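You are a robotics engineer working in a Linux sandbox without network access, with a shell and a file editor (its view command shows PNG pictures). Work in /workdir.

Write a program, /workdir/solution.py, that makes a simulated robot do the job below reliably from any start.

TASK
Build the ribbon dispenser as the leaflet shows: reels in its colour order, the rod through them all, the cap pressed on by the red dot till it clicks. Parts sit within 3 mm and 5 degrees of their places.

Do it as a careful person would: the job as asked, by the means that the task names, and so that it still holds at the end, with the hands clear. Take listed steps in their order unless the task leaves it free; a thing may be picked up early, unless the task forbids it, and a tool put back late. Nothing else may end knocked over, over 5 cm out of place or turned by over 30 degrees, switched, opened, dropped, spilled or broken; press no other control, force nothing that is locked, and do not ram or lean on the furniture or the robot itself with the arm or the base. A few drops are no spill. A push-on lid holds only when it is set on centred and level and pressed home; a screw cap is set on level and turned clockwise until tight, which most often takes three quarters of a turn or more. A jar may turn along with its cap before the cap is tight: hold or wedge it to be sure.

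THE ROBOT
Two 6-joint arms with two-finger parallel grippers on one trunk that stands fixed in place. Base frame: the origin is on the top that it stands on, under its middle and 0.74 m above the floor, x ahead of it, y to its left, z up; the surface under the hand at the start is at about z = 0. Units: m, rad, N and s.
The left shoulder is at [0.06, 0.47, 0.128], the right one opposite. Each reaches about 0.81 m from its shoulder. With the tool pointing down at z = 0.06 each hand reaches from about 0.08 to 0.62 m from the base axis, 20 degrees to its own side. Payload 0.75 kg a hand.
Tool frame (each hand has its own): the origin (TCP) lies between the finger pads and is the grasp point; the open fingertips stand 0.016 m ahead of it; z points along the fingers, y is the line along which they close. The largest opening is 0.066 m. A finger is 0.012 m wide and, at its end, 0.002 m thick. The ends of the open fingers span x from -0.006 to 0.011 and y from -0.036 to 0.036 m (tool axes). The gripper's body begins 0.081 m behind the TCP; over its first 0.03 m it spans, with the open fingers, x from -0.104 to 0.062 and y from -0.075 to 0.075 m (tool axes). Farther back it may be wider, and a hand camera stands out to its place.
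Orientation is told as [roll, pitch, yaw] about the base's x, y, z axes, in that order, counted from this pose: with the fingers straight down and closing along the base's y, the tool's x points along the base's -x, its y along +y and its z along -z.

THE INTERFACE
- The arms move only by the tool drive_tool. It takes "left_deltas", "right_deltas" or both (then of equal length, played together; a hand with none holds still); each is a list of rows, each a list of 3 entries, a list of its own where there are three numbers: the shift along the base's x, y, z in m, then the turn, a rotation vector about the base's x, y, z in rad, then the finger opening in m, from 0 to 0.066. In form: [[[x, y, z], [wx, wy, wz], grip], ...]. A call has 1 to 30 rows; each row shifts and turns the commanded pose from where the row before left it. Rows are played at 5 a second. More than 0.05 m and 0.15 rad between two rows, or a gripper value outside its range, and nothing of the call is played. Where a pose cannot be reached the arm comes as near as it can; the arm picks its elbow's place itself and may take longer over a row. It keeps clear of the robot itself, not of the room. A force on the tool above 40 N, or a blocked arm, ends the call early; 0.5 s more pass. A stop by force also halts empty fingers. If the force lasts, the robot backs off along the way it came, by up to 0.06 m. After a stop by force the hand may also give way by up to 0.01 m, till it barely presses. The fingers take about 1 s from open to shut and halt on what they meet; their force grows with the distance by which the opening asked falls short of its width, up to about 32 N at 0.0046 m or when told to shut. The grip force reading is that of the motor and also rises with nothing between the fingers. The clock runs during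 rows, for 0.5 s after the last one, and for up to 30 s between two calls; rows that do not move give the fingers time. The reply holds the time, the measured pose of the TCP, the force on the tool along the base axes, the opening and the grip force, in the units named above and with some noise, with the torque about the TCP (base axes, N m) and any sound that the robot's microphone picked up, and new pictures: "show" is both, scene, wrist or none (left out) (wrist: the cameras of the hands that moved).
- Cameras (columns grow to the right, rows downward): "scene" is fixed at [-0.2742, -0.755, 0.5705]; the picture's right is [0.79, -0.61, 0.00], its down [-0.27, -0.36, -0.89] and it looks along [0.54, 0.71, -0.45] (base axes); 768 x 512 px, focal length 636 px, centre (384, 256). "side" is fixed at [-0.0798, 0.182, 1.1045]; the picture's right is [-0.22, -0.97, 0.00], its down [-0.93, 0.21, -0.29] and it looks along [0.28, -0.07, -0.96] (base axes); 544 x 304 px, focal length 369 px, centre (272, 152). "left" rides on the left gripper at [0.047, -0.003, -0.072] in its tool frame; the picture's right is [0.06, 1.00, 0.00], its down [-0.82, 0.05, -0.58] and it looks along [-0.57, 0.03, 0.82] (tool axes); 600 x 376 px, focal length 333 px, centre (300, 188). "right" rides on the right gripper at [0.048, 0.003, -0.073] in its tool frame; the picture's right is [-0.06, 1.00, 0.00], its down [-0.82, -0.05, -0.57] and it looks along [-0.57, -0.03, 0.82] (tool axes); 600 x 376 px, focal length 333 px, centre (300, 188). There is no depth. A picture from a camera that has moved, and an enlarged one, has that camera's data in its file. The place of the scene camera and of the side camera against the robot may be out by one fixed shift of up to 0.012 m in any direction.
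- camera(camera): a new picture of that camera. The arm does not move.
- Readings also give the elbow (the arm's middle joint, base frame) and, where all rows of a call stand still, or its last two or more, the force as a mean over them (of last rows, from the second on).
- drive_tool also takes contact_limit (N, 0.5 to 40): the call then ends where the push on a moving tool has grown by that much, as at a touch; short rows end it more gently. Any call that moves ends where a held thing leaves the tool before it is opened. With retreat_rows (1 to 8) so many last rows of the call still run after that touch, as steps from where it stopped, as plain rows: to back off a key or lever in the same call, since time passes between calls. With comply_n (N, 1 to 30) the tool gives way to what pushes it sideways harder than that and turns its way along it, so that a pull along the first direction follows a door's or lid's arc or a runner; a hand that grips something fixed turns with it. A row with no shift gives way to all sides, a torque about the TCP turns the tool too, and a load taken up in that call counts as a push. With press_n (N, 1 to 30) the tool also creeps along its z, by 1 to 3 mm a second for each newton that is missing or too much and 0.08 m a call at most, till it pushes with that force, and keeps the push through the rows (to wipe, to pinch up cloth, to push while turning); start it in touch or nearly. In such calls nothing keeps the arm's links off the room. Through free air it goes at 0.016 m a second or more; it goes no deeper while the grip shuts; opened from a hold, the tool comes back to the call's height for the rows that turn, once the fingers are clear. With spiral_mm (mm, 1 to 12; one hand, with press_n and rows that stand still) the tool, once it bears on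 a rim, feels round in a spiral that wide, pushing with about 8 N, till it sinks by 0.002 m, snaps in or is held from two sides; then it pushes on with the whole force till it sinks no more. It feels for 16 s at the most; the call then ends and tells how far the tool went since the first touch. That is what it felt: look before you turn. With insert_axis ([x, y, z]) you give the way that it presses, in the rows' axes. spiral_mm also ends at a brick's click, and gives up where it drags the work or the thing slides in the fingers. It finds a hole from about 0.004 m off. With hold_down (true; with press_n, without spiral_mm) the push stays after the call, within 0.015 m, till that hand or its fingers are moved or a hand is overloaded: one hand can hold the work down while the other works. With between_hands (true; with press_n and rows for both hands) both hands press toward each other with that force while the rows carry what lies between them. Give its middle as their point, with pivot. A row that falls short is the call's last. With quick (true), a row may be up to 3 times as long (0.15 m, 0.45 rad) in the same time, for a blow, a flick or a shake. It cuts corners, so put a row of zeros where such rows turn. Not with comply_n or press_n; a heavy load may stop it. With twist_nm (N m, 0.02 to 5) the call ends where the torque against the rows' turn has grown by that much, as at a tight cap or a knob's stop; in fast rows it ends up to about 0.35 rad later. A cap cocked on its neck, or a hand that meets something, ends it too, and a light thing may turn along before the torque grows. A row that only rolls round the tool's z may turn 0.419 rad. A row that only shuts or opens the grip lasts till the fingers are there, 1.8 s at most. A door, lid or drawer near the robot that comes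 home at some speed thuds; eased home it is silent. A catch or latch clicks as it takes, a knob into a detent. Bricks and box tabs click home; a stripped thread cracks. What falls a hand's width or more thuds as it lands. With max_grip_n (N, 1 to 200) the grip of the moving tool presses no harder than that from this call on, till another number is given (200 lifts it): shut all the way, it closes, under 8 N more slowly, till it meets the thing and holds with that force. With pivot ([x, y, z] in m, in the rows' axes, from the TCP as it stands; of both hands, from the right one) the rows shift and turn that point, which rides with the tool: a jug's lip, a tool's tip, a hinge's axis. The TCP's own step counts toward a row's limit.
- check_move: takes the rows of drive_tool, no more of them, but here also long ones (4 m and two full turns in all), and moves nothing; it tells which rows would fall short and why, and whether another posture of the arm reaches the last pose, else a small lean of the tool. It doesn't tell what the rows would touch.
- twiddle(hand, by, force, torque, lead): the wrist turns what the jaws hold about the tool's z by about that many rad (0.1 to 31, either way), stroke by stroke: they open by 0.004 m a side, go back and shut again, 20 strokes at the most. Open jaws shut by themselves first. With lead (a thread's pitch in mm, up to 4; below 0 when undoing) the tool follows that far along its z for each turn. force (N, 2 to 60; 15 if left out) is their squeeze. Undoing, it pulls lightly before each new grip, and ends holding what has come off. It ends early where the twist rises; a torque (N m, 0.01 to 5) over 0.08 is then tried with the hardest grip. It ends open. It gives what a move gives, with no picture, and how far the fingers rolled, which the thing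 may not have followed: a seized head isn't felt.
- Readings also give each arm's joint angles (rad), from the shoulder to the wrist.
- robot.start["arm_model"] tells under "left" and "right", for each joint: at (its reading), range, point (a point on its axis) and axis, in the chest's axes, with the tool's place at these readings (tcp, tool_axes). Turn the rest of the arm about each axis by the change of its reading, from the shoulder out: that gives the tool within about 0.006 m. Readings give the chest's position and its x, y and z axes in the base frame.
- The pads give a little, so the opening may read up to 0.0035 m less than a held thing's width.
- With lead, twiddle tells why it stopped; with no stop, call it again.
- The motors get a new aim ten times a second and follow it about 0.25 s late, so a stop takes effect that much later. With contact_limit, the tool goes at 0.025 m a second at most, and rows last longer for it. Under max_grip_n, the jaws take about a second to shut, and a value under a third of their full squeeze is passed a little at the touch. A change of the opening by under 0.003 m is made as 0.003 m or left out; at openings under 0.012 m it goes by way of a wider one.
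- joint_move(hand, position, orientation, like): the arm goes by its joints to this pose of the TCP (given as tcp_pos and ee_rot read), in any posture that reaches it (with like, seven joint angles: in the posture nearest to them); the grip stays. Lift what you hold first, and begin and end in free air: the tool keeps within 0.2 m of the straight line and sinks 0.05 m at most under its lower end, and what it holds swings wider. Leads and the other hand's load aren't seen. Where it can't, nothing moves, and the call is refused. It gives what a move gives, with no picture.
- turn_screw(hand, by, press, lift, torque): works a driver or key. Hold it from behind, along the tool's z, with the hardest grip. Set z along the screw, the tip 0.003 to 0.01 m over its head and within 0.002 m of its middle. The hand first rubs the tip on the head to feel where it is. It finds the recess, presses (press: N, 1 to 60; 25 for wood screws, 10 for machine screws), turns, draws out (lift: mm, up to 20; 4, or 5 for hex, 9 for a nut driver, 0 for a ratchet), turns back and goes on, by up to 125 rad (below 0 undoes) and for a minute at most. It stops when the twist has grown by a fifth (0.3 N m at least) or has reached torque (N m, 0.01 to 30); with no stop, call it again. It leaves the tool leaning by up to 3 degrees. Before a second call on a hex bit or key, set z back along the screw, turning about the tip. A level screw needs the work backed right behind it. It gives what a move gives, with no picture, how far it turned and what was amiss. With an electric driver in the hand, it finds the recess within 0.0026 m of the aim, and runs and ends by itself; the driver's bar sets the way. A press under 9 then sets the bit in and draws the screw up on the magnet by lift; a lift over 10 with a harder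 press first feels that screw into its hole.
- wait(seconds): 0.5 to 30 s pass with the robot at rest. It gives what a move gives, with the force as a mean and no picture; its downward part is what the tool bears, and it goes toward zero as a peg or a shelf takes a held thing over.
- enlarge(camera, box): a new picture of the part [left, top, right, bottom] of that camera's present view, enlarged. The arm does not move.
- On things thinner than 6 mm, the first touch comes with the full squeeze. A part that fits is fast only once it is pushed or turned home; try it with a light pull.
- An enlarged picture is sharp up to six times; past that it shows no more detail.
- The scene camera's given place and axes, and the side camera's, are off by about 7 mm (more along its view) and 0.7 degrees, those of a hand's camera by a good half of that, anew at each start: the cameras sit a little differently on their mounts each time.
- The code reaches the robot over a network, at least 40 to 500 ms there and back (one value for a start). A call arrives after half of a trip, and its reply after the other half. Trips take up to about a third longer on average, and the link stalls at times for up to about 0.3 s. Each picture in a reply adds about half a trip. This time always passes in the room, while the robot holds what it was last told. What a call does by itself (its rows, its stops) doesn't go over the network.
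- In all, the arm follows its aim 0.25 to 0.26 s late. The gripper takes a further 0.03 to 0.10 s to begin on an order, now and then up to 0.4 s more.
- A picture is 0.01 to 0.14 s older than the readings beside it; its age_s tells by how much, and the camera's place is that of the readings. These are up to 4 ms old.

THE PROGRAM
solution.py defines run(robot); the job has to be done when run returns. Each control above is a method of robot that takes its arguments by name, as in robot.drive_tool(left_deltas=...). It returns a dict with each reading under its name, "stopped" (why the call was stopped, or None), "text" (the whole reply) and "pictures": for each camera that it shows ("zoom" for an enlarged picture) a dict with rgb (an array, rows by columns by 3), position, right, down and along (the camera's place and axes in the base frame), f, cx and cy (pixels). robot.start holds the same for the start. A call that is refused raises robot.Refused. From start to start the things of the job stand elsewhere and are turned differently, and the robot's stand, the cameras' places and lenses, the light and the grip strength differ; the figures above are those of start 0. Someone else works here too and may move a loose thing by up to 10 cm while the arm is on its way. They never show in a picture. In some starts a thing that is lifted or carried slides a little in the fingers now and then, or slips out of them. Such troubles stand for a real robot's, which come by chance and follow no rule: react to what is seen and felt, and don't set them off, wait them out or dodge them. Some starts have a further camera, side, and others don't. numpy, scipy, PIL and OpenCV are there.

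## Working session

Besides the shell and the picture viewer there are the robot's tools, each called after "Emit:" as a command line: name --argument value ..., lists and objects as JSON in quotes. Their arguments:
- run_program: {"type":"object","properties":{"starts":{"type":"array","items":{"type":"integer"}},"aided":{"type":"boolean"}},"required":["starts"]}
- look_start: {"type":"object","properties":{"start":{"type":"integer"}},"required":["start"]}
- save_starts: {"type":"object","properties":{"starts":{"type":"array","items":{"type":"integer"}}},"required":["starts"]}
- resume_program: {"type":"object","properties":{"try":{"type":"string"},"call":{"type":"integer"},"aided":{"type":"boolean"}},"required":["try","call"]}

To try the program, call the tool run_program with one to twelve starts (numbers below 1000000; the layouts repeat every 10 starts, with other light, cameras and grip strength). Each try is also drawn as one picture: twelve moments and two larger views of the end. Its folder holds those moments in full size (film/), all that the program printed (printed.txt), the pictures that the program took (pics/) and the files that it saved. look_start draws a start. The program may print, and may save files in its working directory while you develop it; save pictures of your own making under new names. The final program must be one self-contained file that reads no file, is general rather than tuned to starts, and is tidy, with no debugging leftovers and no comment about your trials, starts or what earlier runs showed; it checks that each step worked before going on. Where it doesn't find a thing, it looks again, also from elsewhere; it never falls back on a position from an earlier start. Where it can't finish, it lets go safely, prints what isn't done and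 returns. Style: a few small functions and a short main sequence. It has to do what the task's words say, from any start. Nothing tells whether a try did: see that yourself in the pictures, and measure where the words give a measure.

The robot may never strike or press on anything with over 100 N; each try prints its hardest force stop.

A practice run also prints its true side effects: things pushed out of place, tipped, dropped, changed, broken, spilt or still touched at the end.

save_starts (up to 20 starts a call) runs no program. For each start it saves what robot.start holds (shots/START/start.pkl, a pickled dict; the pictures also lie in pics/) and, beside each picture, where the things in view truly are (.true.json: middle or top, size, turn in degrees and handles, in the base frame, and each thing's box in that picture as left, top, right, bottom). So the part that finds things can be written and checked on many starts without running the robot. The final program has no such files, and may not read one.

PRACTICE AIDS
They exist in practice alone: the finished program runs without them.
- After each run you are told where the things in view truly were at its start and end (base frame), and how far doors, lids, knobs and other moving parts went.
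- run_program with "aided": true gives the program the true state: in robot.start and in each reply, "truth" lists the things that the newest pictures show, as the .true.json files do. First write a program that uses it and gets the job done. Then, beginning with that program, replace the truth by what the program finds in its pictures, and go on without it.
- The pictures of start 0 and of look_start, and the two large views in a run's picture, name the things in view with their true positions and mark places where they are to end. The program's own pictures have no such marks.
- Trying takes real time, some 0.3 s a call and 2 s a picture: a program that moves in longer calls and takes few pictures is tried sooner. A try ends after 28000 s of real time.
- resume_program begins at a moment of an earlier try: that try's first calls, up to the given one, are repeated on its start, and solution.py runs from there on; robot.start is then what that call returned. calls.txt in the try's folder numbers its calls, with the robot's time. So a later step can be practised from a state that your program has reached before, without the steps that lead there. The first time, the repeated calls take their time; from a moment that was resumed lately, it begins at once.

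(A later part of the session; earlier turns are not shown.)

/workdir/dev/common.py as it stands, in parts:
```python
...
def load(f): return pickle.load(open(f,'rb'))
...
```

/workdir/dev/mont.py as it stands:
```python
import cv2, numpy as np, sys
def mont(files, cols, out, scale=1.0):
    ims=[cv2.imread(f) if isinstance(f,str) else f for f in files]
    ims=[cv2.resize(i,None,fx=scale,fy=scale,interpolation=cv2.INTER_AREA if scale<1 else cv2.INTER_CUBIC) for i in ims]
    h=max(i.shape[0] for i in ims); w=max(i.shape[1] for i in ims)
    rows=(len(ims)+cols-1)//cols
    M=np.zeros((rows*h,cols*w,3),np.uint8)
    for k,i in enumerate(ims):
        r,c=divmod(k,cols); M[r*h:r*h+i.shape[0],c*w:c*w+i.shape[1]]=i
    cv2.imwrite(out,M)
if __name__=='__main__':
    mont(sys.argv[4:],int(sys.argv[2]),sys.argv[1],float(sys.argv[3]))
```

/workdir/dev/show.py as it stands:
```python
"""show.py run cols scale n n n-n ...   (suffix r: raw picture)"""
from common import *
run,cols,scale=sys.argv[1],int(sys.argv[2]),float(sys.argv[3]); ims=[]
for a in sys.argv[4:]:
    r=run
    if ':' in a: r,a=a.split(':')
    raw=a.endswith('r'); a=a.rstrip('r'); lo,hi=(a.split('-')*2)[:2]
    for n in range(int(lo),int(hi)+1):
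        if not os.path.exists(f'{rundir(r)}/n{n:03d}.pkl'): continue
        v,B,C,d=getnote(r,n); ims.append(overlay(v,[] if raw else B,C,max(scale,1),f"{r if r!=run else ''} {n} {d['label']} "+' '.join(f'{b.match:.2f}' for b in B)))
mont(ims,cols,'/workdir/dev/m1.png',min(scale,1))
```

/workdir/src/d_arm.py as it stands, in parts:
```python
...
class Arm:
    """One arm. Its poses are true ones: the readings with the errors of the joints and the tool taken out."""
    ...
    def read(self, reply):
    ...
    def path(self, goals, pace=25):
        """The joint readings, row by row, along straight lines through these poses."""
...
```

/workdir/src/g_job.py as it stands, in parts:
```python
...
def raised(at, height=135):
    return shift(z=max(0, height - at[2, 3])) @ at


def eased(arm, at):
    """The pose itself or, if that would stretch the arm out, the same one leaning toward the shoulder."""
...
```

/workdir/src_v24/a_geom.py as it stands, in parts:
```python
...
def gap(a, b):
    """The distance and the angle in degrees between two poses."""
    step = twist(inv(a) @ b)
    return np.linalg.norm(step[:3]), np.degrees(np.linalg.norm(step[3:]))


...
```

Emit:
run_program --starts '[1016,106,306,713,4319,9]' --aided true

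```text
start 1016: the program ran to its end; ended at 523 s after 324 calls; force stops 0; side effects: none; picture: runs/042_start1016/film.png
truly, at the start (base frame, m): dispenser base middle [0.181, 0.062, 0.018], turned -87.0 degrees; dispenser cheek middle [0.186, -0.1, 0.043], turned -91.0 degrees; dispenser cheek middle [0.184, -0.16, 0.043], turned -91.0 degrees; red satin reel middle [0.189, 0.317, 0.038], turned -101.0 degrees; yellow satin reel middle [0.211, 0.435, 0.038], turned -101.0 degrees; green satin reel middle [0.177, 0.258, 0.038], turned -101.0 degrees; blue satin reel middle [0.2, 0.376, 0.038], turned -101.0 degrees; guide bar middle [0.183, -0.26, 0.024], turned -91.0 degrees; reel rod middle [0.01, 0.242, 0.024], turned 7.0 degrees; red rod cap middle [0.098, -0.172, 0.02], turned 127.0 degrees; leaflet middle [0.433, 0.012, 0.133], turned -108.0 degrees; parts board middle [0.184, -0.195, 0.009], turned -91.0 degrees; reel cradle middle [0.194, 0.347, 0.008], turned -101.0 degrees; cap rest middle [0.098, -0.172, 0.006], turned -53.0 degrees; orange overlock cone middle [0.53, 0.505, 0.051], turned -90.0 degrees; rod rest middle [0.011, 0.237, 0.012], turned -83.0 degrees
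truly, at the end (base frame, m): dispenser base middle [0.181, 0.059, 0.018], turned -88.0 degrees; dispenser cheek middle [0.194, -0.021, 0.042], turned -87.0 degrees; dispenser cheek middle [0.187, 0.139, 0.042], turned -88.0 degrees; red satin reel middle [0.188, 0.118, 0.048], turned -88.0 degrees; yellow satin reel middle [0.19, 0.078, 0.048], turned -88.0 degrees; green satin reel middle [0.191, 0.039, 0.048], turned -88.0 degrees; blue satin reel middle [0.193, -0.002, 0.048], turned -88.0 degrees; guide bar middle [0.183, -0.261, 0.024], turned -91.0 degrees; reel rod middle [0.19, 0.066, 0.048], turned 3.0 degrees; red rod cap middle [0.098, -0.172, 0.02], turned 127.0 degrees; reel cradle middle [0.193, 0.347, 0.008], turned -101.0 degrees; orange overlock cone middle [0.53, 0.505, 0.051], turned -90.0 degrees; parts board middle [0.184, -0.196, 0.009], turned -91.0 degrees; teal overlock cone middle [0.55, 0.58, 0.051], turned -90.0 degrees; cap rest middle [0.098, -0.172, 0.006], turned -53.0 degrees; rod rest middle [0.011, 0.237, 0.012], turned -83.0 degrees
Not done: cap, guide bar

start 106: the program ran to its end; ended at 617 s after 324 calls; force stops 0; side effects: none; picture: runs/042_start106/film.png
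truly, at the start (base frame, m): dispenser base middle [0.181, 0.062, 0.018], turned -87.0 degrees; dispenser cheek middle [0.186, -0.1, 0.043], turned -91.0 degrees; dispenser cheek middle [0.184, -0.16, 0.043], turned -91.0 degrees; red satin reel middle [0.189, 0.317, 0.038], turned -101.0 degrees; yellow satin reel middle [0.211, 0.435, 0.038], turned -101.0 degrees; green satin reel middle [0.177, 0.258, 0.038], turned -101.0 degrees; blue satin reel middle [0.2, 0.376, 0.038], turned -101.0 degrees; guide bar middle [0.183, -0.26, 0.024], turned -91.0 degrees; reel rod middle [0.01, 0.242, 0.024], turned 7.0 degrees; red rod cap middle [0.098, -0.172, 0.02], turned 127.0 degrees; leaflet middle [0.433, 0.012, 0.133], turned -108.0 degrees; parts board middle [0.184, -0.195, 0.009], turned -91.0 degrees; reel cradle middle [0.194, 0.347, 0.008], turned -101.0 degrees; cap rest middle [0.098, -0.172, 0.006], turned -53.0 degrees; orange overlock cone middle [0.53, 0.505, 0.051], turned -90.0 degrees; teal overlock cone middle [0.55, 0.58, 0.051], turned -90.0 degrees
truly, at the end (base frame, m): dispenser base middle [0.181, 0.062, 0.018], turned -88.0 degrees; dispenser cheek middle [0.194, -0.018, 0.042], turned -88.0 degrees; dispenser cheek middle [0.187, 0.142, 0.042], turned -88.0 degrees; red satin reel middle [0.188, 0.123, 0.048], turned -88.0 degrees; yellow satin reel middle [0.19, 0.08, 0.048], turned -88.0 degrees; green satin reel middle [0.191, 0.042, 0.048], turned -88.0 degrees; blue satin reel middle [0.193, 0.001, 0.048], turned -88.0 degrees; guide bar middle [0.182, -0.26, 0.024], turned -91.0 degrees; reel rod middle [0.19, 0.068, 0.048], turned 2.0 degrees; red rod cap middle [0.098, -0.172, 0.02], turned 127.0 degrees; reel cradle middle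 [0.192, 0.347, 0.008], turned -102.0 degrees; orange overlock cone middle [0.53, 0.505, 0.051], turned -90.0 degrees; parts board middle [0.183, -0.195, 0.009], turned -91.0 degrees; teal overlock cone middle [0.55, 0.58, 0.051], turned -90.0 degrees; cap rest middle [0.098, -0.172, 0.006], turned -53.0 degrees; rod rest middle [0.009, 0.237, 0.012], turned -83.0 degrees
Not done: cap, guide bar

start 306: the program ran to its end; ended at 119 s after 60 calls; force stops 0; side effects: none; picture: runs/042_start306/film.png
truly, at the start (base frame, m): dispenser base middle [0.181, 0.062, 0.018], turned -87.0 degrees; dispenser cheek middle [0.186, -0.1, 0.043], turned -91.0 degrees; dispenser cheek middle [0.184, -0.16, 0.043], turned -91.0 degrees; red satin reel middle [0.189, 0.317, 0.038], turned -101.0 degrees; yellow satin reel middle [0.211, 0.435, 0.038], turned -101.0 degrees; green satin reel middle [0.177, 0.258, 0.038], turned -101.0 degrees; blue satin reel middle [0.2, 0.376, 0.038], turned -101.0 degrees; guide bar middle [0.183, -0.26, 0.024], turned -91.0 degrees; reel rod middle [0.01, 0.242, 0.024], turned 7.0 degrees; red rod cap middle [0.098, -0.172, 0.02], turned 127.0 degrees; leaflet middle [0.433, 0.012, 0.133], turned -108.0 degrees; parts board middle [0.184, -0.195, 0.009], turned -91.0 degrees; reel cradle middle [0.194, 0.347, 0.008], turned -101.0 degrees; cap rest middle [0.098, -0.172, 0.006], turned -53.0 degrees; orange overlock cone middle [0.53, 0.505, 0.051], turned -90.0 degrees; teal overlock cone middle [0.55, 0.58, 0.051], turned -90.0 degrees
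truly, at the end (base frame, m): dispenser base middle [0.181, 0.062, 0.018], turned -87.0 degrees; dispenser cheek middle [0.185, -0.089, 0.043], turned -91.0 degrees; dispenser cheek middle [0.183, -0.159, 0.031], turned 89.0 degrees; red satin reel middle [0.189, 0.317, 0.038], turned -101.0 degrees; yellow satin reel middle [0.211, 0.435, 0.038], turned -101.0 degrees; green satin reel middle [0.177, 0.258, 0.038], turned -101.0 degrees; blue satin reel middle [0.2, 0.376, 0.038], turned -101.0 degrees; guide bar middle [0.182, -0.259, 0.024], turned -91.0 degrees; reel rod middle [0.01, 0.242, 0.024], turned 7.0 degrees; red rod cap middle [0.098, -0.172, 0.02], turned 127.0 degrees; reel cradle middle [0.194, 0.347, 0.008], turned -101.0 degrees; orange overlock cone middle [0.53, 0.505, 0.051], turned -90.0 degrees; parts board middle [0.183, -0.194, 0.009], turned -91.0 degrees; rod rest middle [0.011, 0.237, 0.012], turned -83.0 degrees; teal overlock cone middle [0.55, 0.58, 0.051], turned -90.0 degrees; cap rest middle [0.098, -0.172, 0.006], turned -53.0 degrees
Trouble with the cheek: the cheek has turned too far in the fingers
Trouble with the cheek: the cheek has turned too far in the fingers
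Trouble with the cheek: the cheek has turned too far in the fingers
Trouble with the cheek: the cheek has turned too far in the fingers
Trouble with the cheek: the cheek has turned too far in the fingers
Not done: cheek, blue reel, green reel, yellow reel, red reel, rod, cap, guide bar

start 713: the program ran to its end; ended at 706 s after 312 calls; force stops 0; side effects: none; picture: runs/042_start713/film.png
truly, at the start (base frame, m): dispenser base middle [0.176, -0.06, 0.018], turned -63.0 degrees; dispenser cheek middle [0.262, -0.234, 0.043], turned -106.0 degrees; dispenser cheek middle [0.245, -0.292, 0.043], turned -106.0 degrees; red satin reel middle [0.162, 0.17, 0.038], turned -104.0 degrees; yellow satin reel middle [0.191, 0.287, 0.038], turned -104.0 degrees; green satin reel middle [0.147, 0.112, 0.038], turned -104.0 degrees; blue satin reel middle [0.176, 0.228, 0.038], turned -104.0 degrees; guide bar middle [0.217, -0.388, 0.024], turned -106.0 degrees; reel rod middle [0.003, 0.222, 0.024], turned -32.0 degrees; red rod cap middle [0.1, -0.238, 0.02], turned 82.0 degrees; leaflet middle [0.427, -0.042, 0.133], turned -92.0 degrees; reel cradle middle [0.169, 0.199, 0.008], turned -104.0 degrees; orange overlock cone middle [0.53, 0.405, 0.051], turned -90.0 degrees; teal overlock cone middle [0.55, 0.48, 0.051], turned -90.0 degrees; cap rest middle [0.1, -0.238, 0.006], turned -98.0 degrees; parts board middle [0.236, -0.325, 0.009], turned -106.0 degrees
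truly, at the end (base frame, m): dispenser base middle [0.175, -0.062, 0.018], turned -63.0 degrees; dispenser cheek middle [0.148, 0.013, 0.042], turned -63.0 degrees; dispenser cheek middle [0.22, -0.13, 0.042], turned -63.0 degrees; red satin reel middle [0.158, -0.005, 0.048], turned -63.0 degrees; yellow satin reel middle [0.176, -0.042, 0.048], turned -63.0 degrees; green satin reel middle [0.194, -0.077, 0.048], turned -63.0 degrees; blue satin reel middle [0.212, -0.113, 0.048], turned -63.0 degrees; guide bar middle [0.217, -0.387, 0.024], turned -106.0 degrees; reel rod middle [0.182, -0.053, 0.048], turned 27.0 degrees; red rod cap middle [0.1, -0.238, 0.02], turned 82.0 degrees; parts board middle [0.235, -0.325, 0.009], turned -106.0 degrees; orange overlock cone middle [0.53, 0.405, 0.051], turned -90.0 degrees; cap rest middle [0.1, -0.238, 0.006], turned -98.0 degrees; reel cradle middle [0.166, 0.201, 0.008], turned -104.0 degrees; rod rest middle [0.0, 0.219, 0.012], turned -122.0 degrees
Not done: cap, guide bar

start 4319: the program ran to its end; ended at 630 s after 321 calls; force stops 0; side effects: none; picture: runs/042_start4319/film.png
truly, at the start (base frame, m): dispenser base middle [0.206, 0.063, 0.018], turned -101.0 degrees; dispenser cheek middle [0.268, -0.128, 0.043], turned -123.0 degrees; dispenser cheek middle [0.236, -0.178, 0.043], turned -123.0 degrees; red satin reel middle [0.236, 0.311, 0.038], turned -104.0 degrees; yellow satin reel middle [0.265, 0.427, 0.038], turned -104.0 degrees; green satin reel middle [0.222, 0.252, 0.038], turned -104.0 degrees; blue satin reel middle [0.25, 0.369, 0.038], turned -104.0 degrees; guide bar middle [0.182, -0.262, 0.024], turned -123.0 degrees; reel rod middle [0.058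, 0.201, 0.024], turned 23.0 degrees; red rod cap middle [0.062, -0.232, 0.02], turned 58.0 degrees; reel cradle middle [0.243, 0.34, 0.008], turned -104.0 degrees; parts board middle [0.217, -0.208, 0.009], turned -123.0 degrees; leaflet middle [0.452, 0.094, 0.133], turned -88.0 degrees; orange overlock cone middle [0.53, 0.505, 0.051], turned -90.0 degrees; rod rest middle [0.061, 0.197, 0.012], turned -67.0 degrees
truly, at the end (base frame, m): dispenser base middle [0.205, 0.061, 0.018], turned -101.0 degrees; dispenser cheek middle [0.199, -0.019, 0.042], turned -101.0 degrees; dispenser cheek middle [0.231, 0.137, 0.042], turned -101.0 degrees; red satin reel middle [0.227, 0.116, 0.048], turned -101.0 degrees; yellow satin reel middle [0.219, 0.077, 0.048], turned -101.0 degrees; green satin reel middle [0.211, 0.038, 0.048], turned -101.0 degrees; blue satin reel middle [0.203, 0.0, 0.048], turned -101.0 degrees; guide bar middle [0.182, -0.262, 0.024], turned -123.0 degrees; reel rod middle [0.216, 0.064, 0.048], turned -12.0 degrees; red rod cap middle [0.062, -0.232, 0.02], turned 58.0 degrees; reel cradle middle [0.241, 0.34, 0.008], turned -104.0 degrees; orange overlock cone middle [0.53, 0.505, 0.051], turned -90.0 degrees; parts board middle [0.217, -0.208, 0.009], turned -123.0 degrees; cap rest middle [0.062, -0.232, 0.006], turned -122.0 degrees; teal overlock cone middle [0.55, 0.58, 0.051], turned -90.0 degrees; rod rest middle [0.061, 0.197, 0.012], turned -67.0 degrees
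Not done: cap, guide bar

start 9: the program ran to its end; ended at 534 s after 298 calls; force stops 0; side effects: none; picture: runs/042_start9/film.png
truly, at the start (base frame, m): dispenser base middle [0.206, 0.063, 0.018], turned -101.0 degrees; dispenser cheek middle [0.268, -0.128, 0.043], turned -123.0 degrees; dispenser cheek middle [0.236, -0.178, 0.043], turned -123.0 degrees; red satin reel middle [0.236, 0.311, 0.038], turned -104.0 degrees; yellow satin reel middle [0.265, 0.427, 0.038], turned -104.0 degrees; green satin reel middle [0.222, 0.252, 0.038], turned -104.0 degrees; blue satin reel middle [0.25, 0.369, 0.038], turned -104.0 degrees; guide bar middle [0.182, -0.262, 0.024], turned -123.0 degrees; reel rod middle [0.058, 0.201, 0.024], turned 23.0 degrees; red rod cap middle [0.062, -0.232, 0.02], turned 58.0 degrees; reel cradle middle [0.243, 0.34, 0.008], turned -104.0 degrees; orange overlock cone middle [0.53, 0.505, 0.051], turned -90.0 degrees; parts board middle [0.217, -0.208, 0.009], turned -123.0 degrees; leaflet middle [0.452, 0.094, 0.133], turned -88.0 degrees; teal overlock cone middle [0.55, 0.58, 0.051], turned -90.0 degrees; rod rest middle [0.061, 0.197, 0.012], turned -67.0 degrees
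truly, at the end (base frame, m): dispenser base middle [0.206, 0.062, 0.018], turned -101.0 degrees; dispenser cheek middle [0.2, -0.018, 0.042], turned -101.0 degrees; dispenser cheek middle [0.232, 0.139, 0.042], turned -101.0 degrees; red satin reel middle [0.228, 0.119, 0.048], turned -101.0 degrees; yellow satin reel middle [0.22, 0.078, 0.048], turned -101.0 degrees; green satin reel middle [0.212, 0.039, 0.048], turned -101.0 degrees; blue satin reel middle [0.204, 0.0, 0.048], turned -101.0 degrees; guide bar middle [0.182, -0.262, 0.024], turned -123.0 degrees; reel rod middle [0.217, 0.067, 0.048], turned -12.0 degrees; red rod cap middle [0.062, -0.232, 0.02], turned 58.0 degrees; reel cradle middle [0.241, 0.34, 0.008], turned -104.0 degrees; orange overlock cone middle [0.53, 0.505, 0.051], turned -90.0 degrees; parts board middle [0.217, -0.208, 0.009], turned -123.0 degrees; cap rest middle [0.062, -0.232, 0.006], turned -122.0 degrees; teal overlock cone middle [0.55, 0.58, 0.051], turned -90.0 degrees; rod rest middle [0.061, 0.197, 0.012], turned -67.0 degrees
Not done: cap, guide bar
```

```bash
cd /workdir; grep -v learn runs/042_start306/log.txt | cut -c1-220; for s in 1016 106 713 4319 9; do echo == $s; sed -n '/STEP 6/,/STEP 8/p' runs/042_start$s/log.txt | grep -E 'truth|line up|\] rod |TROUBLE' | cut -c1-200 | head -24; done
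```

```text
[c0 t0 p0] STEP 0 call 0
[c7 t16 p1] #1 mount ['None 0.99/129 [  4.9   1.7 -12.   -0.7  -0.1  -0.1]']
[c7 t16 p3] #2 base ['None 0.98/300 [ 0. -0.  0. -0. -0.  0.]']
[c11 t25 p3] #3 sight [ 1.9  6.   0.2  0.1 -0.  -0.2] ['BASE 0.98/460 [ 0.  0.  0.  0. -0. -0.]']
[c14 t29 p3] #4 sight [-0.  -0.7 -0.1 -0.  -0.1  0.1] ['BASE 0.97/472 [-0.  0. -0. -0.  0.  0.]']
[c18 t36 p4] #5 cheek ['CHEEK 0.90/69 [-0.3 -0.1 -0.1  0.   0.6  0.3]']
[c18 t36 p5] #6 cheek ['CHEEK 0.83/34 [-0.4 -0.2 -0.1  0.4  0.4 -1.9]']
[c19 t36 p6] hold (0, 0, -3) 20 0 margin 10
[c23 t46 p10]    scatter 0.78 0.79 1.01
[c23 t46 p10] #7 pick cheek [ 4.3  0.   1.7 -0.4 -0.9 -0.2] z 50.2 ['CHEEK 0.78/179 [-0.7  0.   1.3 -0.4 -0.9 -0.2]']
[c31 t63 p10] grip 55.0 [-0.53  0.92 -0.78  0.03 -0.05  0.  ]
[c37 t75 p10] #8 measure cheek [-9.5  0.3  1.7  1.9  7.7 -0.2] ['CHEEK 0.33/198 [-5.1  0.3 -0.6  1.9  1.3 -0. ]']
[c37 t75 p14] #9 measure cheek [  0.8   0.  -20.2   4.9 -30.7  -0.6] ['CHEEK 0.72/150 [ -2.8   0.   -1.1   4.8 -17.7  -1.1]']
[c37 t75 p14] #10 sight [ 1.3 -1.3 -1.2 -0.1 -0.2 -0.3] ['BASE 0.95/31 [ 0.1 -0.3 -0.1 -0.  -0.  -0.2]']
[c37 t75 p14]    truth dispenser cheek rel est-true [-2.08  0.82 -1.19] tilt 48 est pitch 30.47 [0.181, 0.062, 0.018] -87.0
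[c37 t75 p14] TROUBLE cheek the cheek has turned too far in the fingers
[c40 t84 p14] TROUBLE cheek the cheek has turned too far in the fingers
[c42 t86 p14] TROUBLE cheek the cheek has turned too far in the fingers
[c44 t88 p14] TROUBLE cheek the cheek has turned too far in the fingers
[c46 t91 p14] TROUBLE cheek the cheek has turned too far in the fingers
== 1016
[c257 t409 p65]    truth reel rod rel est-true [-1.72  0.98  3.15] tilt 90 est pitch -1.85 [0.181, 0.059, 0.018] -88.0
[c260 t412 p65]    truth reel rod rel est-true [-1.86  2.39  2.71] tilt 89 est pitch 0.42 [0.181, 0.059, 0.018] -88.0
[c260 t412 p65] line up rod [-222.    0.    0.] [ 0.78  1.13 -0.37 -0.3  -0.42 -0.63] in hand [  49.31   -0.37  -10.26   -0.57 -164.23    0.08]
[c264 t417 p66]    truth reel rod rel est-true [-2.46  1.02  3.31] tilt 89 est pitch -0.21 [0.181, 0.059, 0.018] -88.0
[c264 t417 p66] line up rod [-190.    0.    0.] [-0.81 -1.43  1.11 -0.15  0.21  0.16] in hand [  50.55   -0.37  -11.13   -0.51 -163.98    0.07]
[c267 t419 p67]    truth reel rod rel est-true [-3.45  0.74  3.28] tilt 89 est pitch 0.24 [0.181, 0.059, 0.018] -88.0
[c267 t419 p67] line up rod [-190.    0.    0.] [-0.73  0.37 -0.55  0.11 -0.24  0.07] in hand [  51.43   -0.36  -11.22   -0.49 -164.13    0.07]
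[c269 t423 p67]    truth reel rod rel est-true [-3.46  1.08  3.24] tilt 88 est pitch -0.0 [0.181, 0.059, 0.018] -88.0
[c271 t425 p68]    truth reel rod rel est-true [-3.95  1.    2.75] tilt 88 est pitch -0.45 [0.181, 0.059, 0.018] -88.0
[c273 t427 p68]    truth reel rod rel est-true [-3.69  1.2   3.08] tilt 89 est pitch -0.4 [0.181, 0.059, 0.018] -88.0
[c275 t430 p68]    truth reel rod rel est-true [-4.09  1.2   2.82] tilt 88 est pitch -0.15 [0.181, 0.059, 0.018] -88.0
[c277 t432 p69]    truth reel rod rel est-true [-4.08  1.22  2.8 ] tilt 88 est pitch -0.13 [0.181, 0.059, 0.018] -88.0
[c279 t435 p69]    truth reel rod rel est-true [-3.79  1.09  2.87] tilt 88 est pitch -0.44 [0.181, 0.059, 0.018] -88.0
[c281 t437 p70]    truth reel rod rel est-true [-3.74  1.35  1.49] tilt 87 est pitch -0.16 [0.181, 0.059, 0.018] -88.0
[c283 t440 p70]    truth reel rod rel est-true [-3.48  1.22  1.45] tilt 87 est pitch -0.06 [0.181, 0.059, 0.018] -88.0
[c285 t442 p71]    truth reel rod rel est-true [-4.12  1.79  1.53] tilt 87 est pitch -0.19 [0.181, 0.059, 0.018] -88.0
[c287 t444 p80]    truth reel rod rel est-true [-3.5   0.65  1.83] tilt 87 est pitch -0.33 [0.181, 0.059, 0.018] -88.0
[c293 t462 p93] rod [-62.86   0.12  -3.56   0.26  -2.31  -0.22]
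[c299 t483 p93]    truth reel rod rel est-true [ 0.26  1.1  -0.25] tilt 90 est pitch -0.49 [0.181, 0.059, 0.018] -88.0
[c301 t486 p94]    truth reel rod rel est-true [-0.45  0.98 -0.61] tilt 90 est pitch -0.31 [0.181, 0.059, 0.018] -88.0
[c303 t488 p94]    truth reel rod rel est-true [0.27 0.93 0.06] tilt 90 est pitch -0.2 [0.181, 0.059, 0.018] -88.0
[c307 t493 p95]    truth reel rod rel est-true [ 0.35  0.71 -0.21] tilt 90 est pitch -0.24 [0.181, 0.059, 0.018] -88.0
[c307 t493 p95] line up rod [-30.   0.   0.] [ 0.15 -0.39 -0.38 -0.15  0.24  0.25] in hand [ -14.51    0.03    5.45   -0.04 -159.95    0.4 ]
[c309 t496 p95]    truth reel rod rel est-true [0.4  0.69 0.19] tilt 90 est pitch -0.02 [0.181, 0.059, 0.018] -88.0
== 106
[c256 t484 p61]    truth reel rod rel est-true [-0.68  0.59  2.25] tilt 90 est pitch -0.82 [0.181, 0.062, 0.018] -88.0
[c259 t488 p62]    truth reel rod rel est-true [-1.    2.85  3.43] tilt 89 est pitch -0.46 [0.181, 0.062, 0.018] -88.0
[c259 t488 p62] line up rod [-222.    0.    0.] [-0.39  0.52  1.57 -0.07  0.46 -0.53] in hand [  50.53   -0.18  -10.37   -0.14 -164.19    0.02]
[c265 t497 p63]    truth reel rod rel est-true [-0.95  1.67  2.39] tilt 89 est pitch 0.49 [0.181, 0.062, 0.018] -88.0
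[c265 t497 p63] line up rod [-190.    0.    0.] [-0.29 -0.98 -1.8   0.29 -0.49  0.32] in hand [  50.01   -0.06   -8.43   -0.15 -164.6     0.02]
[c270 t504 p63]    truth reel rod rel est-true [-1.2   1.35  2.85] tilt 89 est pitch -0.11 [0.181, 0.062, 0.018] -88.0
[c270 t504 p63] line up rod [-190.    0.    0.] [-0.54 -1.16  0.5  -0.47  0.11  0.23] in hand [  49.23   -0.1    -8.21   -0.2  -164.56    0.02]
[c272 t508 p64]    truth reel rod rel est-true [-0.64  1.57  2.25] tilt 89 est pitch -0.04 [0.181, 0.062, 0.018] -88.0
[c274 t511 p64]    truth reel rod rel est-true [-1.13  1.47  2.07] tilt 89 est pitch -0.17 [0.181, 0.062, 0.018] -88.0
[c276 t514 p65]    truth reel rod rel est-true [-1.05  1.59  1.83] tilt 89 est pitch -0.39 [0.181, 0.062, 0.018] -88.0
[c278 t517 p65]    truth reel rod rel est-true [-1.32  1.79  1.81] tilt 89 est pitch -0.36 [0.181, 0.062, 0.018] -88.0
[c280 t520 p66]    truth reel rod rel est-true [-1.47  1.67  1.34] tilt 89 est pitch -0.44 [0.181, 0.062, 0.018] -88.0
[c282 t523 p66]    truth reel rod rel est-true [-1.73  1.78  1.15] tilt 89 est pitch -0.22 [0.181, 0.062, 0.018] -88.0
[c284 t526 p66]    truth reel rod rel est-true [-1.52  2.02  0.91] tilt 88 est pitch -0.47 [0.181, 0.062, 0.018] -88.0
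[c286 t529 p67]    truth reel rod rel est-true [-0.63  1.53  0.23] tilt 87 est pitch -0.34 [0.181, 0.062, 0.018] -88.0
[c288 t532 p67]    truth reel rod rel est-true [-1.19  2.22  0.93] tilt 88 est pitch -0.39 [0.181, 0.062, 0.018] -88.0
[c290 t535 p77]    truth reel rod rel est-true [-0.8   2.38 -0.24] tilt 87 est pitch -0.07 [0.181, 0.062, 0.018] -88.0
[c296 t553 p89] rod [-62.86  -0.66  -3.6    0.32  -2.58   0.34]
[c302 t576 p89]    truth reel rod rel est-true [-0.45  0.37 -0.26] tilt 90 est pitch -0.29 [0.181, 0.062, 0.018] -88.0
[c304 t579 p90]    truth reel rod rel est-true [-0.44  0.76 -0.26] tilt 90 est pitch -0.35 [0.181, 0.062, 0.018] -88.0
[c306 t582 p90]    truth reel rod rel est-true [-0.94  0.8  -0.17] tilt 90 est pitch -0.39 [0.181, 0.062, 0.018] -88.0
[c308 t584 p91]    truth reel rod rel est-true [-0.59  0.65  0.66] tilt 90 est pitch 0.05 [0.181, 0.062, 0.018] -88.0
[c308 t584 p91] line up rod [-30.   0.   0.] [ 0.21 -0.45  0.09 -0.05 -0.05  0.22] in hand [ -12.87   -0.      4.57   -0.55 -159.92    0.09]
[c310 t588 p91]    truth reel rod rel est-true [-0.77  1.   -0.44] tilt 90 est pitch 0.15 [0.181, 0.062, 0.018] -88.0
== 713
[c239 t481 p57]    truth reel rod rel est-true [-4.21 -0.44 -1.38] tilt 89 est pitch 1.88 [0.175, -0.062, 0.018] -63.0
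[c243 t487 p58]    truth reel rod rel est-true [-3.71 -0.56  0.3 ] tilt 91 est pitch -0.64 [0.175, -0.062, 0.018] -63.0
[c243 t487 p58] line up rod [-222.    0.    0.] [-0.19 -1.35  1.7  -0.09  0.64  0.38] in hand [  53.21   -0.82   -5.58   -1.54 -166.53    0.21]
[c248 t495 p61]    truth reel rod rel est-true [-7.54  0.57  0.29] tilt 90 est pitch 0.44 [0.175, -0.062, 0.018] -63.0
[c248 t495 p61] line up rod [-190.    0.    0.] [-3.37  0.84 -0.83 -0.4  -0.44 -0.23] in hand [  57.18   -0.85   -6.73   -1.42 -167.02    0.21]
[c252 t502 p65]    truth reel rod rel est-true [-8.95 -0.26  1.17] tilt 90 est pitch 0.15 [0.175, -0.062, 0.018] -63.0
[c252 t502 p65] line up rod [-190.    0.    0.] [-1.66 -0.85  0.45 -0.09 -0.15  0.05] in hand [  57.98   -0.89   -6.44   -1.47 -167.46    0.22]
[c255 t508 p68]    truth reel rod rel est-true [-8.51 -0.15  1.43] tilt 90 est pitch 0.72 [0.175, -0.062, 0.018] -63.0
[c255 t508 p68] line up rod [-190.    0.    0.] [-0.76  0.24 -1.08 -0.22 -0.72 -0.01] in hand [  58.27   -0.79   -5.77   -1.32 -168.13    0.21]
[c257 t515 p68]    truth reel rod rel est-true [-8.59 -0.66 -0.02] tilt 89 est pitch -0.04 [0.175, -0.062, 0.018] -63.0
[c259 t518 p69]    truth reel rod rel est-true [-9.01 -0.21  0.37] tilt 90 est pitch -0.33 [0.175, -0.062, 0.018] -63.0
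[c261 t521 p69]    truth reel rod rel est-true [-8.64  0.1  -0.13] tilt 90 est pitch -0.4 [0.175, -0.062, 0.018] -63.0
[c263 t524 p70]    truth reel rod rel est-true [-8.7   0.46  0.28] tilt 89 est pitch -0.26 [0.175, -0.062, 0.018] -63.0
[c265 t527 p70]    truth reel rod rel est-true [-8.43 -0.06  0.04] tilt 90 est pitch -0.51 [0.175, -0.062, 0.018] -63.0
[c267 t530 p70]    truth reel rod rel est-true [-8.54  0.6  -0.36] tilt 89 est pitch -0.43 [0.175, -0.062, 0.018] -63.0
[c269 t533 p80]    truth reel rod rel est-true [-8.74  0.45 -0.29] tilt 89 est pitch -0.41 [0.175, -0.062, 0.018] -63.0
[c271 t545 p80]    truth reel rod rel est-true [-8.69  0.71 -1.22] tilt 89 est pitch -0.17 [0.175, -0.062, 0.018] -63.0
[c273 t548 p90]    truth reel rod rel est-true [-8.37  0.32 -0.58] tilt 89 est pitch -0.39 [0.175, -0.062, 0.018] -63.0
[c275 t560 p99]    truth reel rod rel est-true [-7.95 -0.32 -1.31] tilt 90 est pitch -0.64 [0.175, -0.062, 0.018] -63.0
[c281 t578 p112] rod [-64.6   -0.54  -3.76  -0.1   -0.91   0.33]
[c286 t599 p112]    truth reel rod rel est-true [-1.11 -0.6  -3.05] tilt 89 est pitch -0.65 [0.175, -0.062, 0.018] -63.0
[c288 t602 p112]    truth red satin reel rel est-true [-1.72  0.52 -0.81] tilt 0 est pitch -0.5 [0.175, -0.062, 0.018] -63.0
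[c290 t605 p123]    truth reel rod rel est-true [-0.7  -0.24 -2.21] tilt 89 est pitch -0.48 [0.175, -0.062, 0.018] -63.0
[c292 t618 p132]    truth reel rod rel est-true [-0.65  0.02 -1.65] tilt 89 est pitch -0.51 [0.175, -0.062, 0.018] -63.0
== 4319
[c245 t497 p35]    truth reel rod rel est-true [-0.79 -1.12  1.21] tilt 90 est pitch -0.54 [0.205, 0.061, 0.018] -101.0
[c249 t503 p35]    truth reel rod rel est-true [-1.26 -2.49  0.42] tilt 89 est pitch -0.23 [0.205, 0.061, 0.018] -101.0
[c249 t503 p35] line up rod [-222.    0.    0.] [ 0.17 -3.03  0.25  0.02  0.23  0.42] in hand [  50.54   -0.31   -7.62   -0.49 -164.04    0.06]
[c255 t512 p36]    truth reel rod rel est-true [-2.03 -1.32  0.83] tilt 89 est pitch -0.09 [0.205, 0.061, 0.018] -101.0
[c255 t512 p36] line up rod [-222.    0.    0.] [-1.17  1.94 -0.55  0.08  0.09 -0.19] in hand [  51.14   -0.37   -8.01   -0.57 -164.29    0.07]
[c259 t518 p37]    truth reel rod rel est-true [-0.55 -0.94  0.59] tilt 89 est pitch 0.34 [0.205, 0.061, 0.018] -101.0
[c259 t518 p37] line up rod [-190.    0.    0.] [ 1.25  0.7  -0.39 -0.13 -0.34 -0.28] in hand [  50.15   -0.36   -7.66   -0.57 -164.38    0.07]
[c263 t524 p37]    truth reel rod rel est-true [ 0.32 -1.79  0.49] tilt 89 est pitch -0.02 [0.205, 0.061, 0.018] -101.0
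[c263 t524 p37] line up rod [-190.    0.    0.] [0.95 0.1  0.02 0.35 0.02 0.1 ] in hand [  49.16   -0.36   -7.31   -0.57 -164.29    0.07]
[c265 t528 p38]    truth reel rod rel est-true [-0.14 -1.24  0.16] tilt 89 est pitch -0.1 [0.205, 0.061, 0.018] -101.0
[c267 t531 p38]    truth reel rod rel est-true [ 0.41 -1.12  0.67] tilt 90 est pitch -0.28 [0.205, 0.061, 0.018] -101.0
[c269 t534 p39]    truth reel rod rel est-true [ 0.56 -0.71 -0.08] tilt 90 est pitch -0.27 [0.205, 0.061, 0.018] -101.0
[c271 t538 p39]    truth reel rod rel est-true [ 0.12 -1.17  0.68] tilt 90 est pitch -0.22 [0.205, 0.061, 0.018] -101.0
[c273 t541 p40]    truth reel rod rel est-true [ 0.63 -1.4  -0.05] tilt 90 est pitch -0.44 [0.205, 0.061, 0.018] -101.0
[c275 t544 p40]    truth reel rod rel est-true [ 0.73 -0.67  0.04] tilt 90 est pitch -0.33 [0.205, 0.061, 0.018] -101.0
[c277 t548 p41]    truth reel rod rel est-true [ 0.26 -0.55 -0.21] tilt 90 est pitch -0.22 [0.205, 0.061, 0.018] -101.0
[c279 t551 p41]    truth reel rod rel est-true [ 0.47 -0.68  0.  ] tilt 90 est pitch -0.42 [0.205, 0.061, 0.018] -101.0
[c281 t554 p41]    truth reel rod rel est-true [ 1.03 -0.62  0.53] tilt 90 est pitch -0.15 [0.205, 0.061, 0.018] -101.0
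[c283 t558 p42]    truth reel rod rel est-true [ 0.45 -0.45  0.19] tilt 90 est pitch -0.16 [0.205, 0.061, 0.018] -101.0
[c289 t567 p43] rod [-63.13  -0.23  -3.38   0.11  -2.19   0.06]
[c297 t584 p43]    truth reel rod rel est-true [-0.01 -0.18  0.12] tilt 90 est pitch -0.17 [0.205, 0.061, 0.018] -101.0
[c299 t587 p44]    truth reel rod rel est-true [-0.53 -0.64 -0.03] tilt 90 est pitch -0.45 [0.205, 0.061, 0.018] -101.0
[c301 t590 p44]    truth reel rod rel est-true [-0.33 -0.47  0.42] tilt 90 est pitch -0.42 [0.205, 0.061, 0.018] -101.0
[c303 t593 p45]    truth reel rod rel est-true [-0.03  0.46  0.69] tilt 90 est pitch -0.31 [0.205, 0.061, 0.018] -101.0
== 9
[c225 t409 p56]    truth reel rod rel est-true [-2.27 -1.73 -1.6 ] tilt 89 est pitch 0.21 [0.206, 0.062, 0.018] -101.0
[c228 t415 p56]    truth reel rod rel est-true [-3.56 -1.78  0.84] tilt 89 est pitch -0.95 [0.206, 0.062, 0.018] -101.0
[c228 t415 p56] line up rod [-222.    0.    0.] [-1.33 -0.49  4.68  0.03  0.95 -0.05] in hand [  50.89   -0.49   -9.48   -0.73 -164.07    0.09]
[c231 t418 p57]    truth reel rod rel est-true [-4.31 -1.68 -0.42] tilt 88 est pitch -0.02 [0.206, 0.062, 0.018] -101.0
[c231 t418 p57] line up rod [-222.    0.    0.] [-0.32  1.53 -0.89  0.02  0.02 -0.45] in hand [  51.3    -0.44   -9.14   -0.68 -164.06    0.08]
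[c235 t422 p58]    truth reel rod rel est-true [-1.68 -2.56 -0.68] tilt 88 est pitch 0.57 [0.206, 0.062, 0.018] -101.0
[c235 t422 p58] line up rod [-190.    0.    0.] [ 3.07 -1.39 -1.98  0.12 -0.57  0.46] in hand [  50.19   -0.44   -8.63   -0.74 -164.21    0.09]
[c239 t426 p59]    truth reel rod rel est-true [-1.69 -2.3   0.63] tilt 89 est pitch -0.36 [0.206, 0.062, 0.018] -101.0
[c239 t426 p59] line up rod [-190.    0.    0.] [-0.09  0.25  1.63 -0.01  0.36 -0.23] in hand [  49.23   -0.47   -8.39   -0.82 -164.34    0.1 ]
[c243 t431 p62]    truth reel rod rel est-true [-1.15 -3.37  0.07] tilt 89 est pitch -0.44 [0.206, 0.062, 0.018] -101.0
[c243 t431 p62] line up rod [-190.    0.    0.] [ 0.46 -1.61  0.18  0.01  0.44  0.33] in hand [  48.71   -0.5    -8.7    -0.85 -163.88    0.1 ]
[c245 t436 p62]    truth reel rod rel est-true [-0.38 -2.41  0.22] tilt 89 est pitch -0.05 [0.206, 0.062, 0.018] -101.0
[c247 t439 p63]    truth reel rod rel est-true [-0.97 -3.24 -0.01] tilt 89 est pitch -0.11 [0.206, 0.062, 0.018] -101.0
[c249 t441 p63]    truth reel rod rel est-true [-0.62 -2.58 -0.09] tilt 90 est pitch -0.37 [0.206, 0.062, 0.018] -101.0
[c251 t444 p64]    truth reel rod rel est-true [-0.88 -1.88  0.  ] tilt 90 est pitch -0.15 [0.206, 0.062, 0.018] -101.0
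[c253 t446 p64]    truth reel rod rel est-true [-0.69 -2.45  0.26] tilt 90 est pitch -0.27 [0.206, 0.062, 0.018] -101.0
[c255 t449 p65]    truth reel rod rel est-true [-0.81 -1.53  0.21] tilt 90 est pitch -0.2 [0.206, 0.062, 0.018] -101.0
[c257 t452 p65]    truth reel rod rel est-true [-0.49 -0.78  0.04] tilt 90 est pitch -0.23 [0.206, 0.062, 0.018] -101.0
[c259 t454 p66]    truth reel rod rel est-true [-0.57 -1.26 -0.06] tilt 90 est pitch -0.3 [0.206, 0.062, 0.018] -101.0
[c261 t457 p66]    truth reel rod rel est-true [-0.6  -1.5  -0.48] tilt 90 est pitch -0.38 [0.206, 0.062, 0.018] -101.0
[c263 t459 p67]    truth reel rod rel est-true [-1.7  -0.62 -0.43] tilt 90 est pitch -0.51 [0.206, 0.062, 0.018] -101.0
[c269 t467 p68] rod [-61.38  -0.43  -3.85   0.1   -2.37   0.32]
[c275 t478 p69]    truth reel rod rel est-true [ 0.15  0.38 -1.13] tilt 90 est pitch -0.44 [0.206, 0.062, 0.018] -101.0
[c277 t481 p69]    truth reel rod rel est-true [-0.02  0.42 -0.49] tilt 90 est pitch -0.42 [0.206, 0.062, 0.018] -101.0
```

View /workdir/runs/042_start306/film.png

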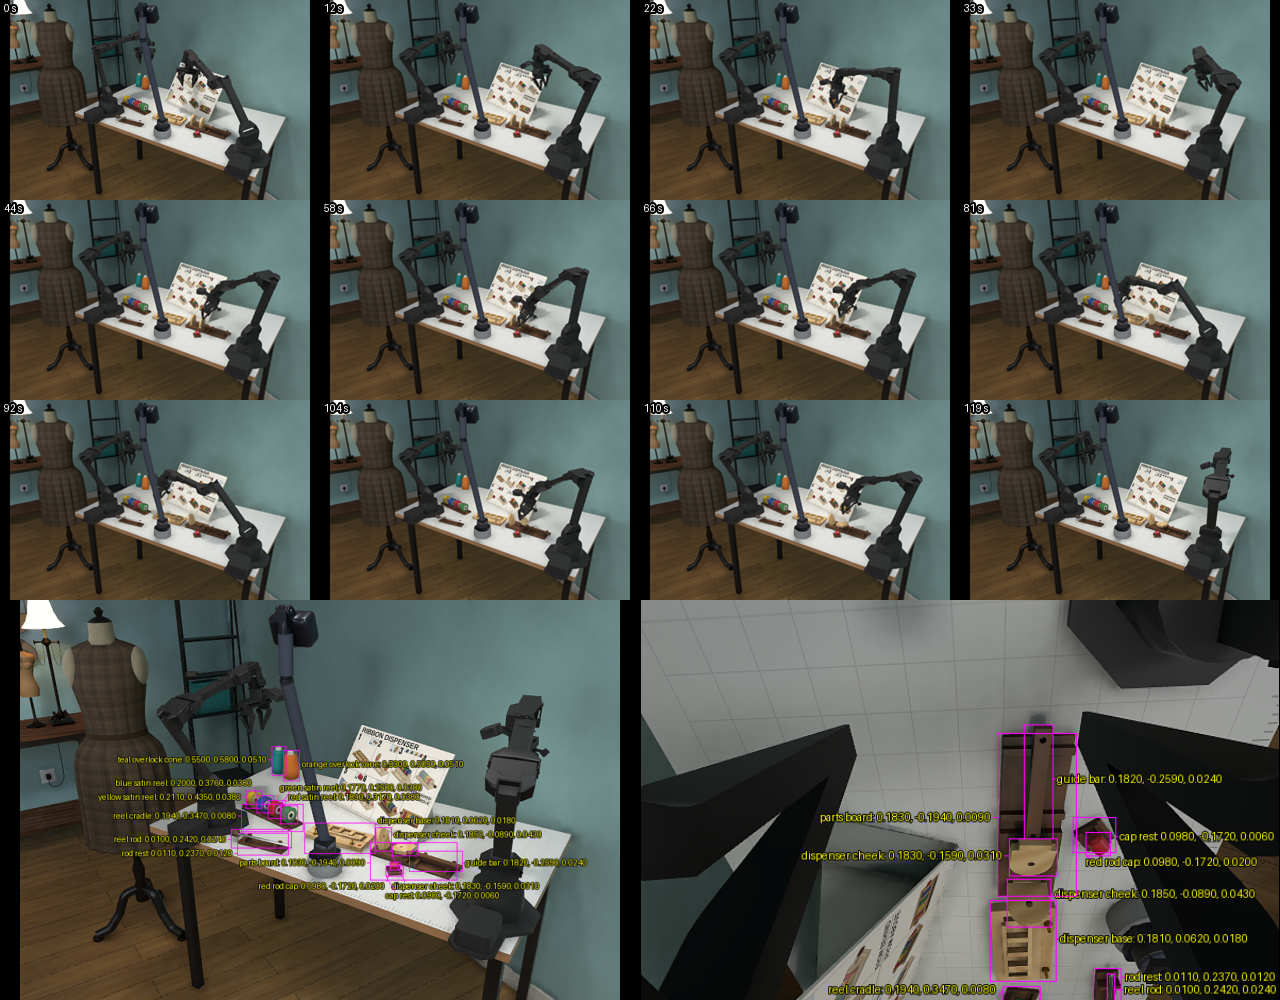

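```bash
cd /workdir; python3 - <<'E'
import pickle,numpy as np
np.set_printoptions(precision=1,suppress=True,linewidth=200)
for n in (7,8,10):
    d=pickle.load(open(f'runs/042_start306/n{n:03d}.pkl','rb')); T=d['truth']; T=T['things'] if isinstance(T,dict) else T
    print(n,[(t['name'],t['centre'],t['tilt']) for t in T if 'cheek' in t['name'] or 'board' in t['name']])
for m in pickle.load(open('runs/042_start306/moves.pkl','rb')):
    if 26<=m['call']<=40: print(m['call'],m['goal'][:3,3],m['at'][:3,3],m['kw'],m['force'])
E
python3 dev/show.py 042_start306 2 1 7 9
```

```text
7 [('dispenser cheek', [0.186, -0.1, 0.043], 0), ('dispenser cheek', [0.184, -0.16, 0.043], 0), ('parts board', [0.184, -0.195, 0.009], 0)]
8 [('dispenser cheek', [0.185, -0.089, 0.043], 20), ('dispenser cheek', [0.188, 0.14, 0.061], 48), ('parts board', [0.183, -0.194, 0.009], 0)]
10 [('dispenser cheek', [0.185, -0.089, 0.043], 20), ('dispenser cheek', [0.188, 0.14, 0.061], 48), ('parts board', [0.183, -0.194, 0.009], 0)]
26 [ 183.  -173.5   84.6] [ 182.1 -173.6   86.4] {} [0.4 0.4 2.2]
27 [ 183.  -173.5   84.6] [ 183.4 -174.    85.2] {} [-2.4 -1.1 -2.8]
28 [ 183.2 -159.2   47.2] [ 182.7 -161.1   46. ] {'pace': 12} [ 0.6  1.7 -2. ]
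29 [ 183.2 -159.2   47.2] [ 184.3 -159.7   46.7] {} [2.5 1.5 0. ]
30 [ 183.2 -159.2   47.2] [ 182.6 -159.1   48.1] {} [ 1.2  0.8 -1.3]
32 [ 182.3 -159.   103.1] [ 182.7 -157.7  102.3] {'pace': 8, 'free': False} [-2.3 -4.2 -3.1]
33 [186.6 146.3 135. ] [182.6 153.  120.1] {} [-2.  -5.4 -2.5]
34 [186.6 146.3  80.4] [185.7 147.3  73.1] {'pace': 25} [ 3.1 15.3  3.7]
35 [186.6 146.3  80.4] [187.8 145.   77. ] {} [-2.9 -9.9 -3.5]
36 [186.6 146.3  80.4] [187.1 146.8  81. ] {} [2.1 3.5 1.5]
40 [187.1 146.8 100.3] [187.3 147.3 101. ] {'pace': 8, 'free': False} [ 0.4  0.4 -0.1]
```

View /workdir/dev/m1.png

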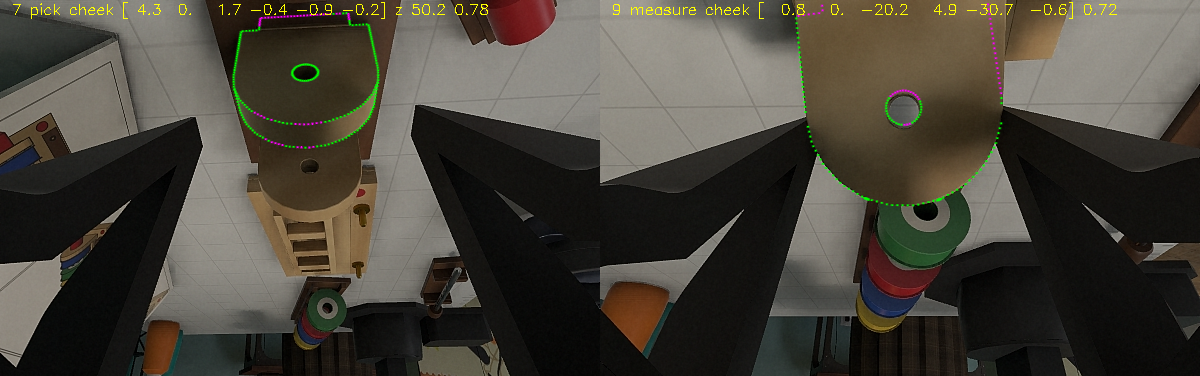

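```bash
cd /workdir; ls shots | tr '\n' ' '; cat dev/common.py | head -40; cat > /tmp/cruise.py <<'E'
import sys,pickle,json,glob,numpy as np,os
os.chdir('/tmp')
src=''.join(open(f).read() for f in sorted(glob.glob('/workdir/src/[a-y]_*.py')))
exec(src); say=note=lambda *a:None
np.set_printoptions(precision=2,suppress=True,linewidth=200)
class R:
    class Refused(Exception): pass
    def check_move(s,**k): return {'text':''}
for run in sorted(glob.glob('/workdir/runs/03[78]_*')):
    start=int(run.split('start')[1])
    r=R(); r.start=pickle.load(open(f'/workdir/shots/{start%10}/start.pkl','rb'))
    M=pickle.load(open(run+'/moves.pkl','rb'))
    arms={s:Arm(r,s) for s in ('left','right')}
    out=[]
    for m in M:
        if abs(m['goal'][2,3]-135)<0.01:
            a=arms[m['side']]; a.errors=m['err']
            for name,q in (('from',m['q0']),('to',m['q'])):
                a.joints=q
                res=[]
                for h in (135,170):
                    g=raised(a.at if name=='from' else m['goal'],h); e=eased(a,g)
                    try:
                        j=a.path([e])[-1]; res.append((round(gap(g,e)[1]),round(float(min((j-a.limits[:,0]).min(),(a.limits[:,1]-j).min())),2)))
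                    except Trouble as t: res.append(str(t)[:12])
                if isinstance(res[1],str) or res[1][0] or res[1][1]<0.1: out.append((m['side'],name,m['call'],res))
    print(start,out)
E
python3 /tmp/cruise.py | cut -c1-400
```

```text
0 1 10 104 11 12 13 14 15 16 17 18 19 2 200 201 202 203 204 205 206 207 208 209 210 211 212 213 214 215 216 217 218 219 3 4 5 6 7 8 9 import sys,pickle,glob,os
sys.path.insert(0,'/workdir/dev')
from mont import mont
for _f in sorted(glob.glob('/workdir/src/[a-y]_*.py')): exec(compile(open(_f).read(),_f,'exec'),globals())
np.set_printoptions(precision=2,suppress=True,linewidth=190)
def load(f): return pickle.load(open(f,'rb'))
def note(*a): pass
say=print
def campose(p):
    R=np.c_[p['right'],p['down'],p['along']]; u,_,v=np.linalg.svd(R); return pose(np.array(p['position'])*1e3,u@v)
def tw(T): return twist(T)/RADIANS
def overlay(view,bodies,covers=(),scale=1,label=''):
    im=cv2.resize(np.ascontiguousarray(view.rgb[...,::-1]),None,fx=scale,fy=scale,interpolation=cv2.INTER_CUBIC)
    for b in bodies:
        t=Trace(view,b,[*bodies,*covers],3)
        if not len(t.points): continue
        m,w=t.misses(1.0)
        for p,ww in zip(t.pixels,w):
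            q=((p+0.5)*scale-0.5)*16
            cv2.circle(im,(int(q[0]),int(q[1])),8,(0,255,0) if ww>0.15 else (255,0,255),-1,cv2.LINE_AA,4)
    cv2.putText(im,label,(3,14),0,0.5,(0,255,255),1)
    return im
def unpack(d):
    b=Body(None,None); b.__dict__.update(d)
    if isinstance(d['shape'],str): b.name=d['shape']; b.shape=globals()[d['shape']]
    else: b.name='?'; b.shape=Shape(); b.shape.__dict__.update(d['shape'])
    return b
def rundir(r): return r if os.path.isdir(r) else sorted(glob.glob(f'/workdir/runs/{r}*'))[-1]
def getnote(run,n):
    d=load(f'{rundir(run)}/n{int(n):03d}.pkl')
    v=View(dict(rgb=cv2.imdecode(d['jpg'],1),f=d['f'],cx=d['centre'][0]+.5,cy=d['centre'][1]+.5),d['pose'])
    B=[unpack(b) for b in d['bodies']]
    for b in B: b.carrier=None if b.carrier is None else B[b.carrier]
    return v,B,[unpack(b) for b in d['covers']],d
300 [('left', 'from', 230, [(0, 0.08), (0, 0.08)])]
301 [('left', 'to', 117, [(0, 0.41), (8, 0.55)])]
302 []
303 [('left', 'from', 157, [(0, 0.33), (8, 0.51)]), ('left', 'from', 213, [(0, 0.08), (0, 0.08)])]
304 []
305 []
306 [('right', 'to', 29, [(0, 0.37), (8, 0.52)])]
307 [('left', 'from', 204, [(0, 0.07), (0, 0.07)])]
308 [('left', 'from', 224, [(0, 0.06), (0, 0.06)])]
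309 [('right', 'to', 27, [(0, 0.33), (8, 0.5)])]
1016 [('right', 'to', 28, [(0, 0.35), (8, 0.51)])]
2117 [('left', 'from', 219, [(0, 0.08), (0, 0.08)])]
3218 [('left', 'from', 350, [(0, 0.07), (0, 0.07)]), ('right', 'from', 431, [(0, 0.09), (0, 0.09)])]
410 [('left', 'from', 213, [(0, 0.08), (0, 0.08)])]
4319 [('right', 'to', 27, [(0, 0.32), (8, 0.5)])]
511 []
5425 []
612 []
6538 [('left', 'from', 240, [(0, 0.06), (0, 0.06)])]
713 [('left', 'from', 217, [(0, 0.08), (0, 0.08)])]
814 []
915 []
```

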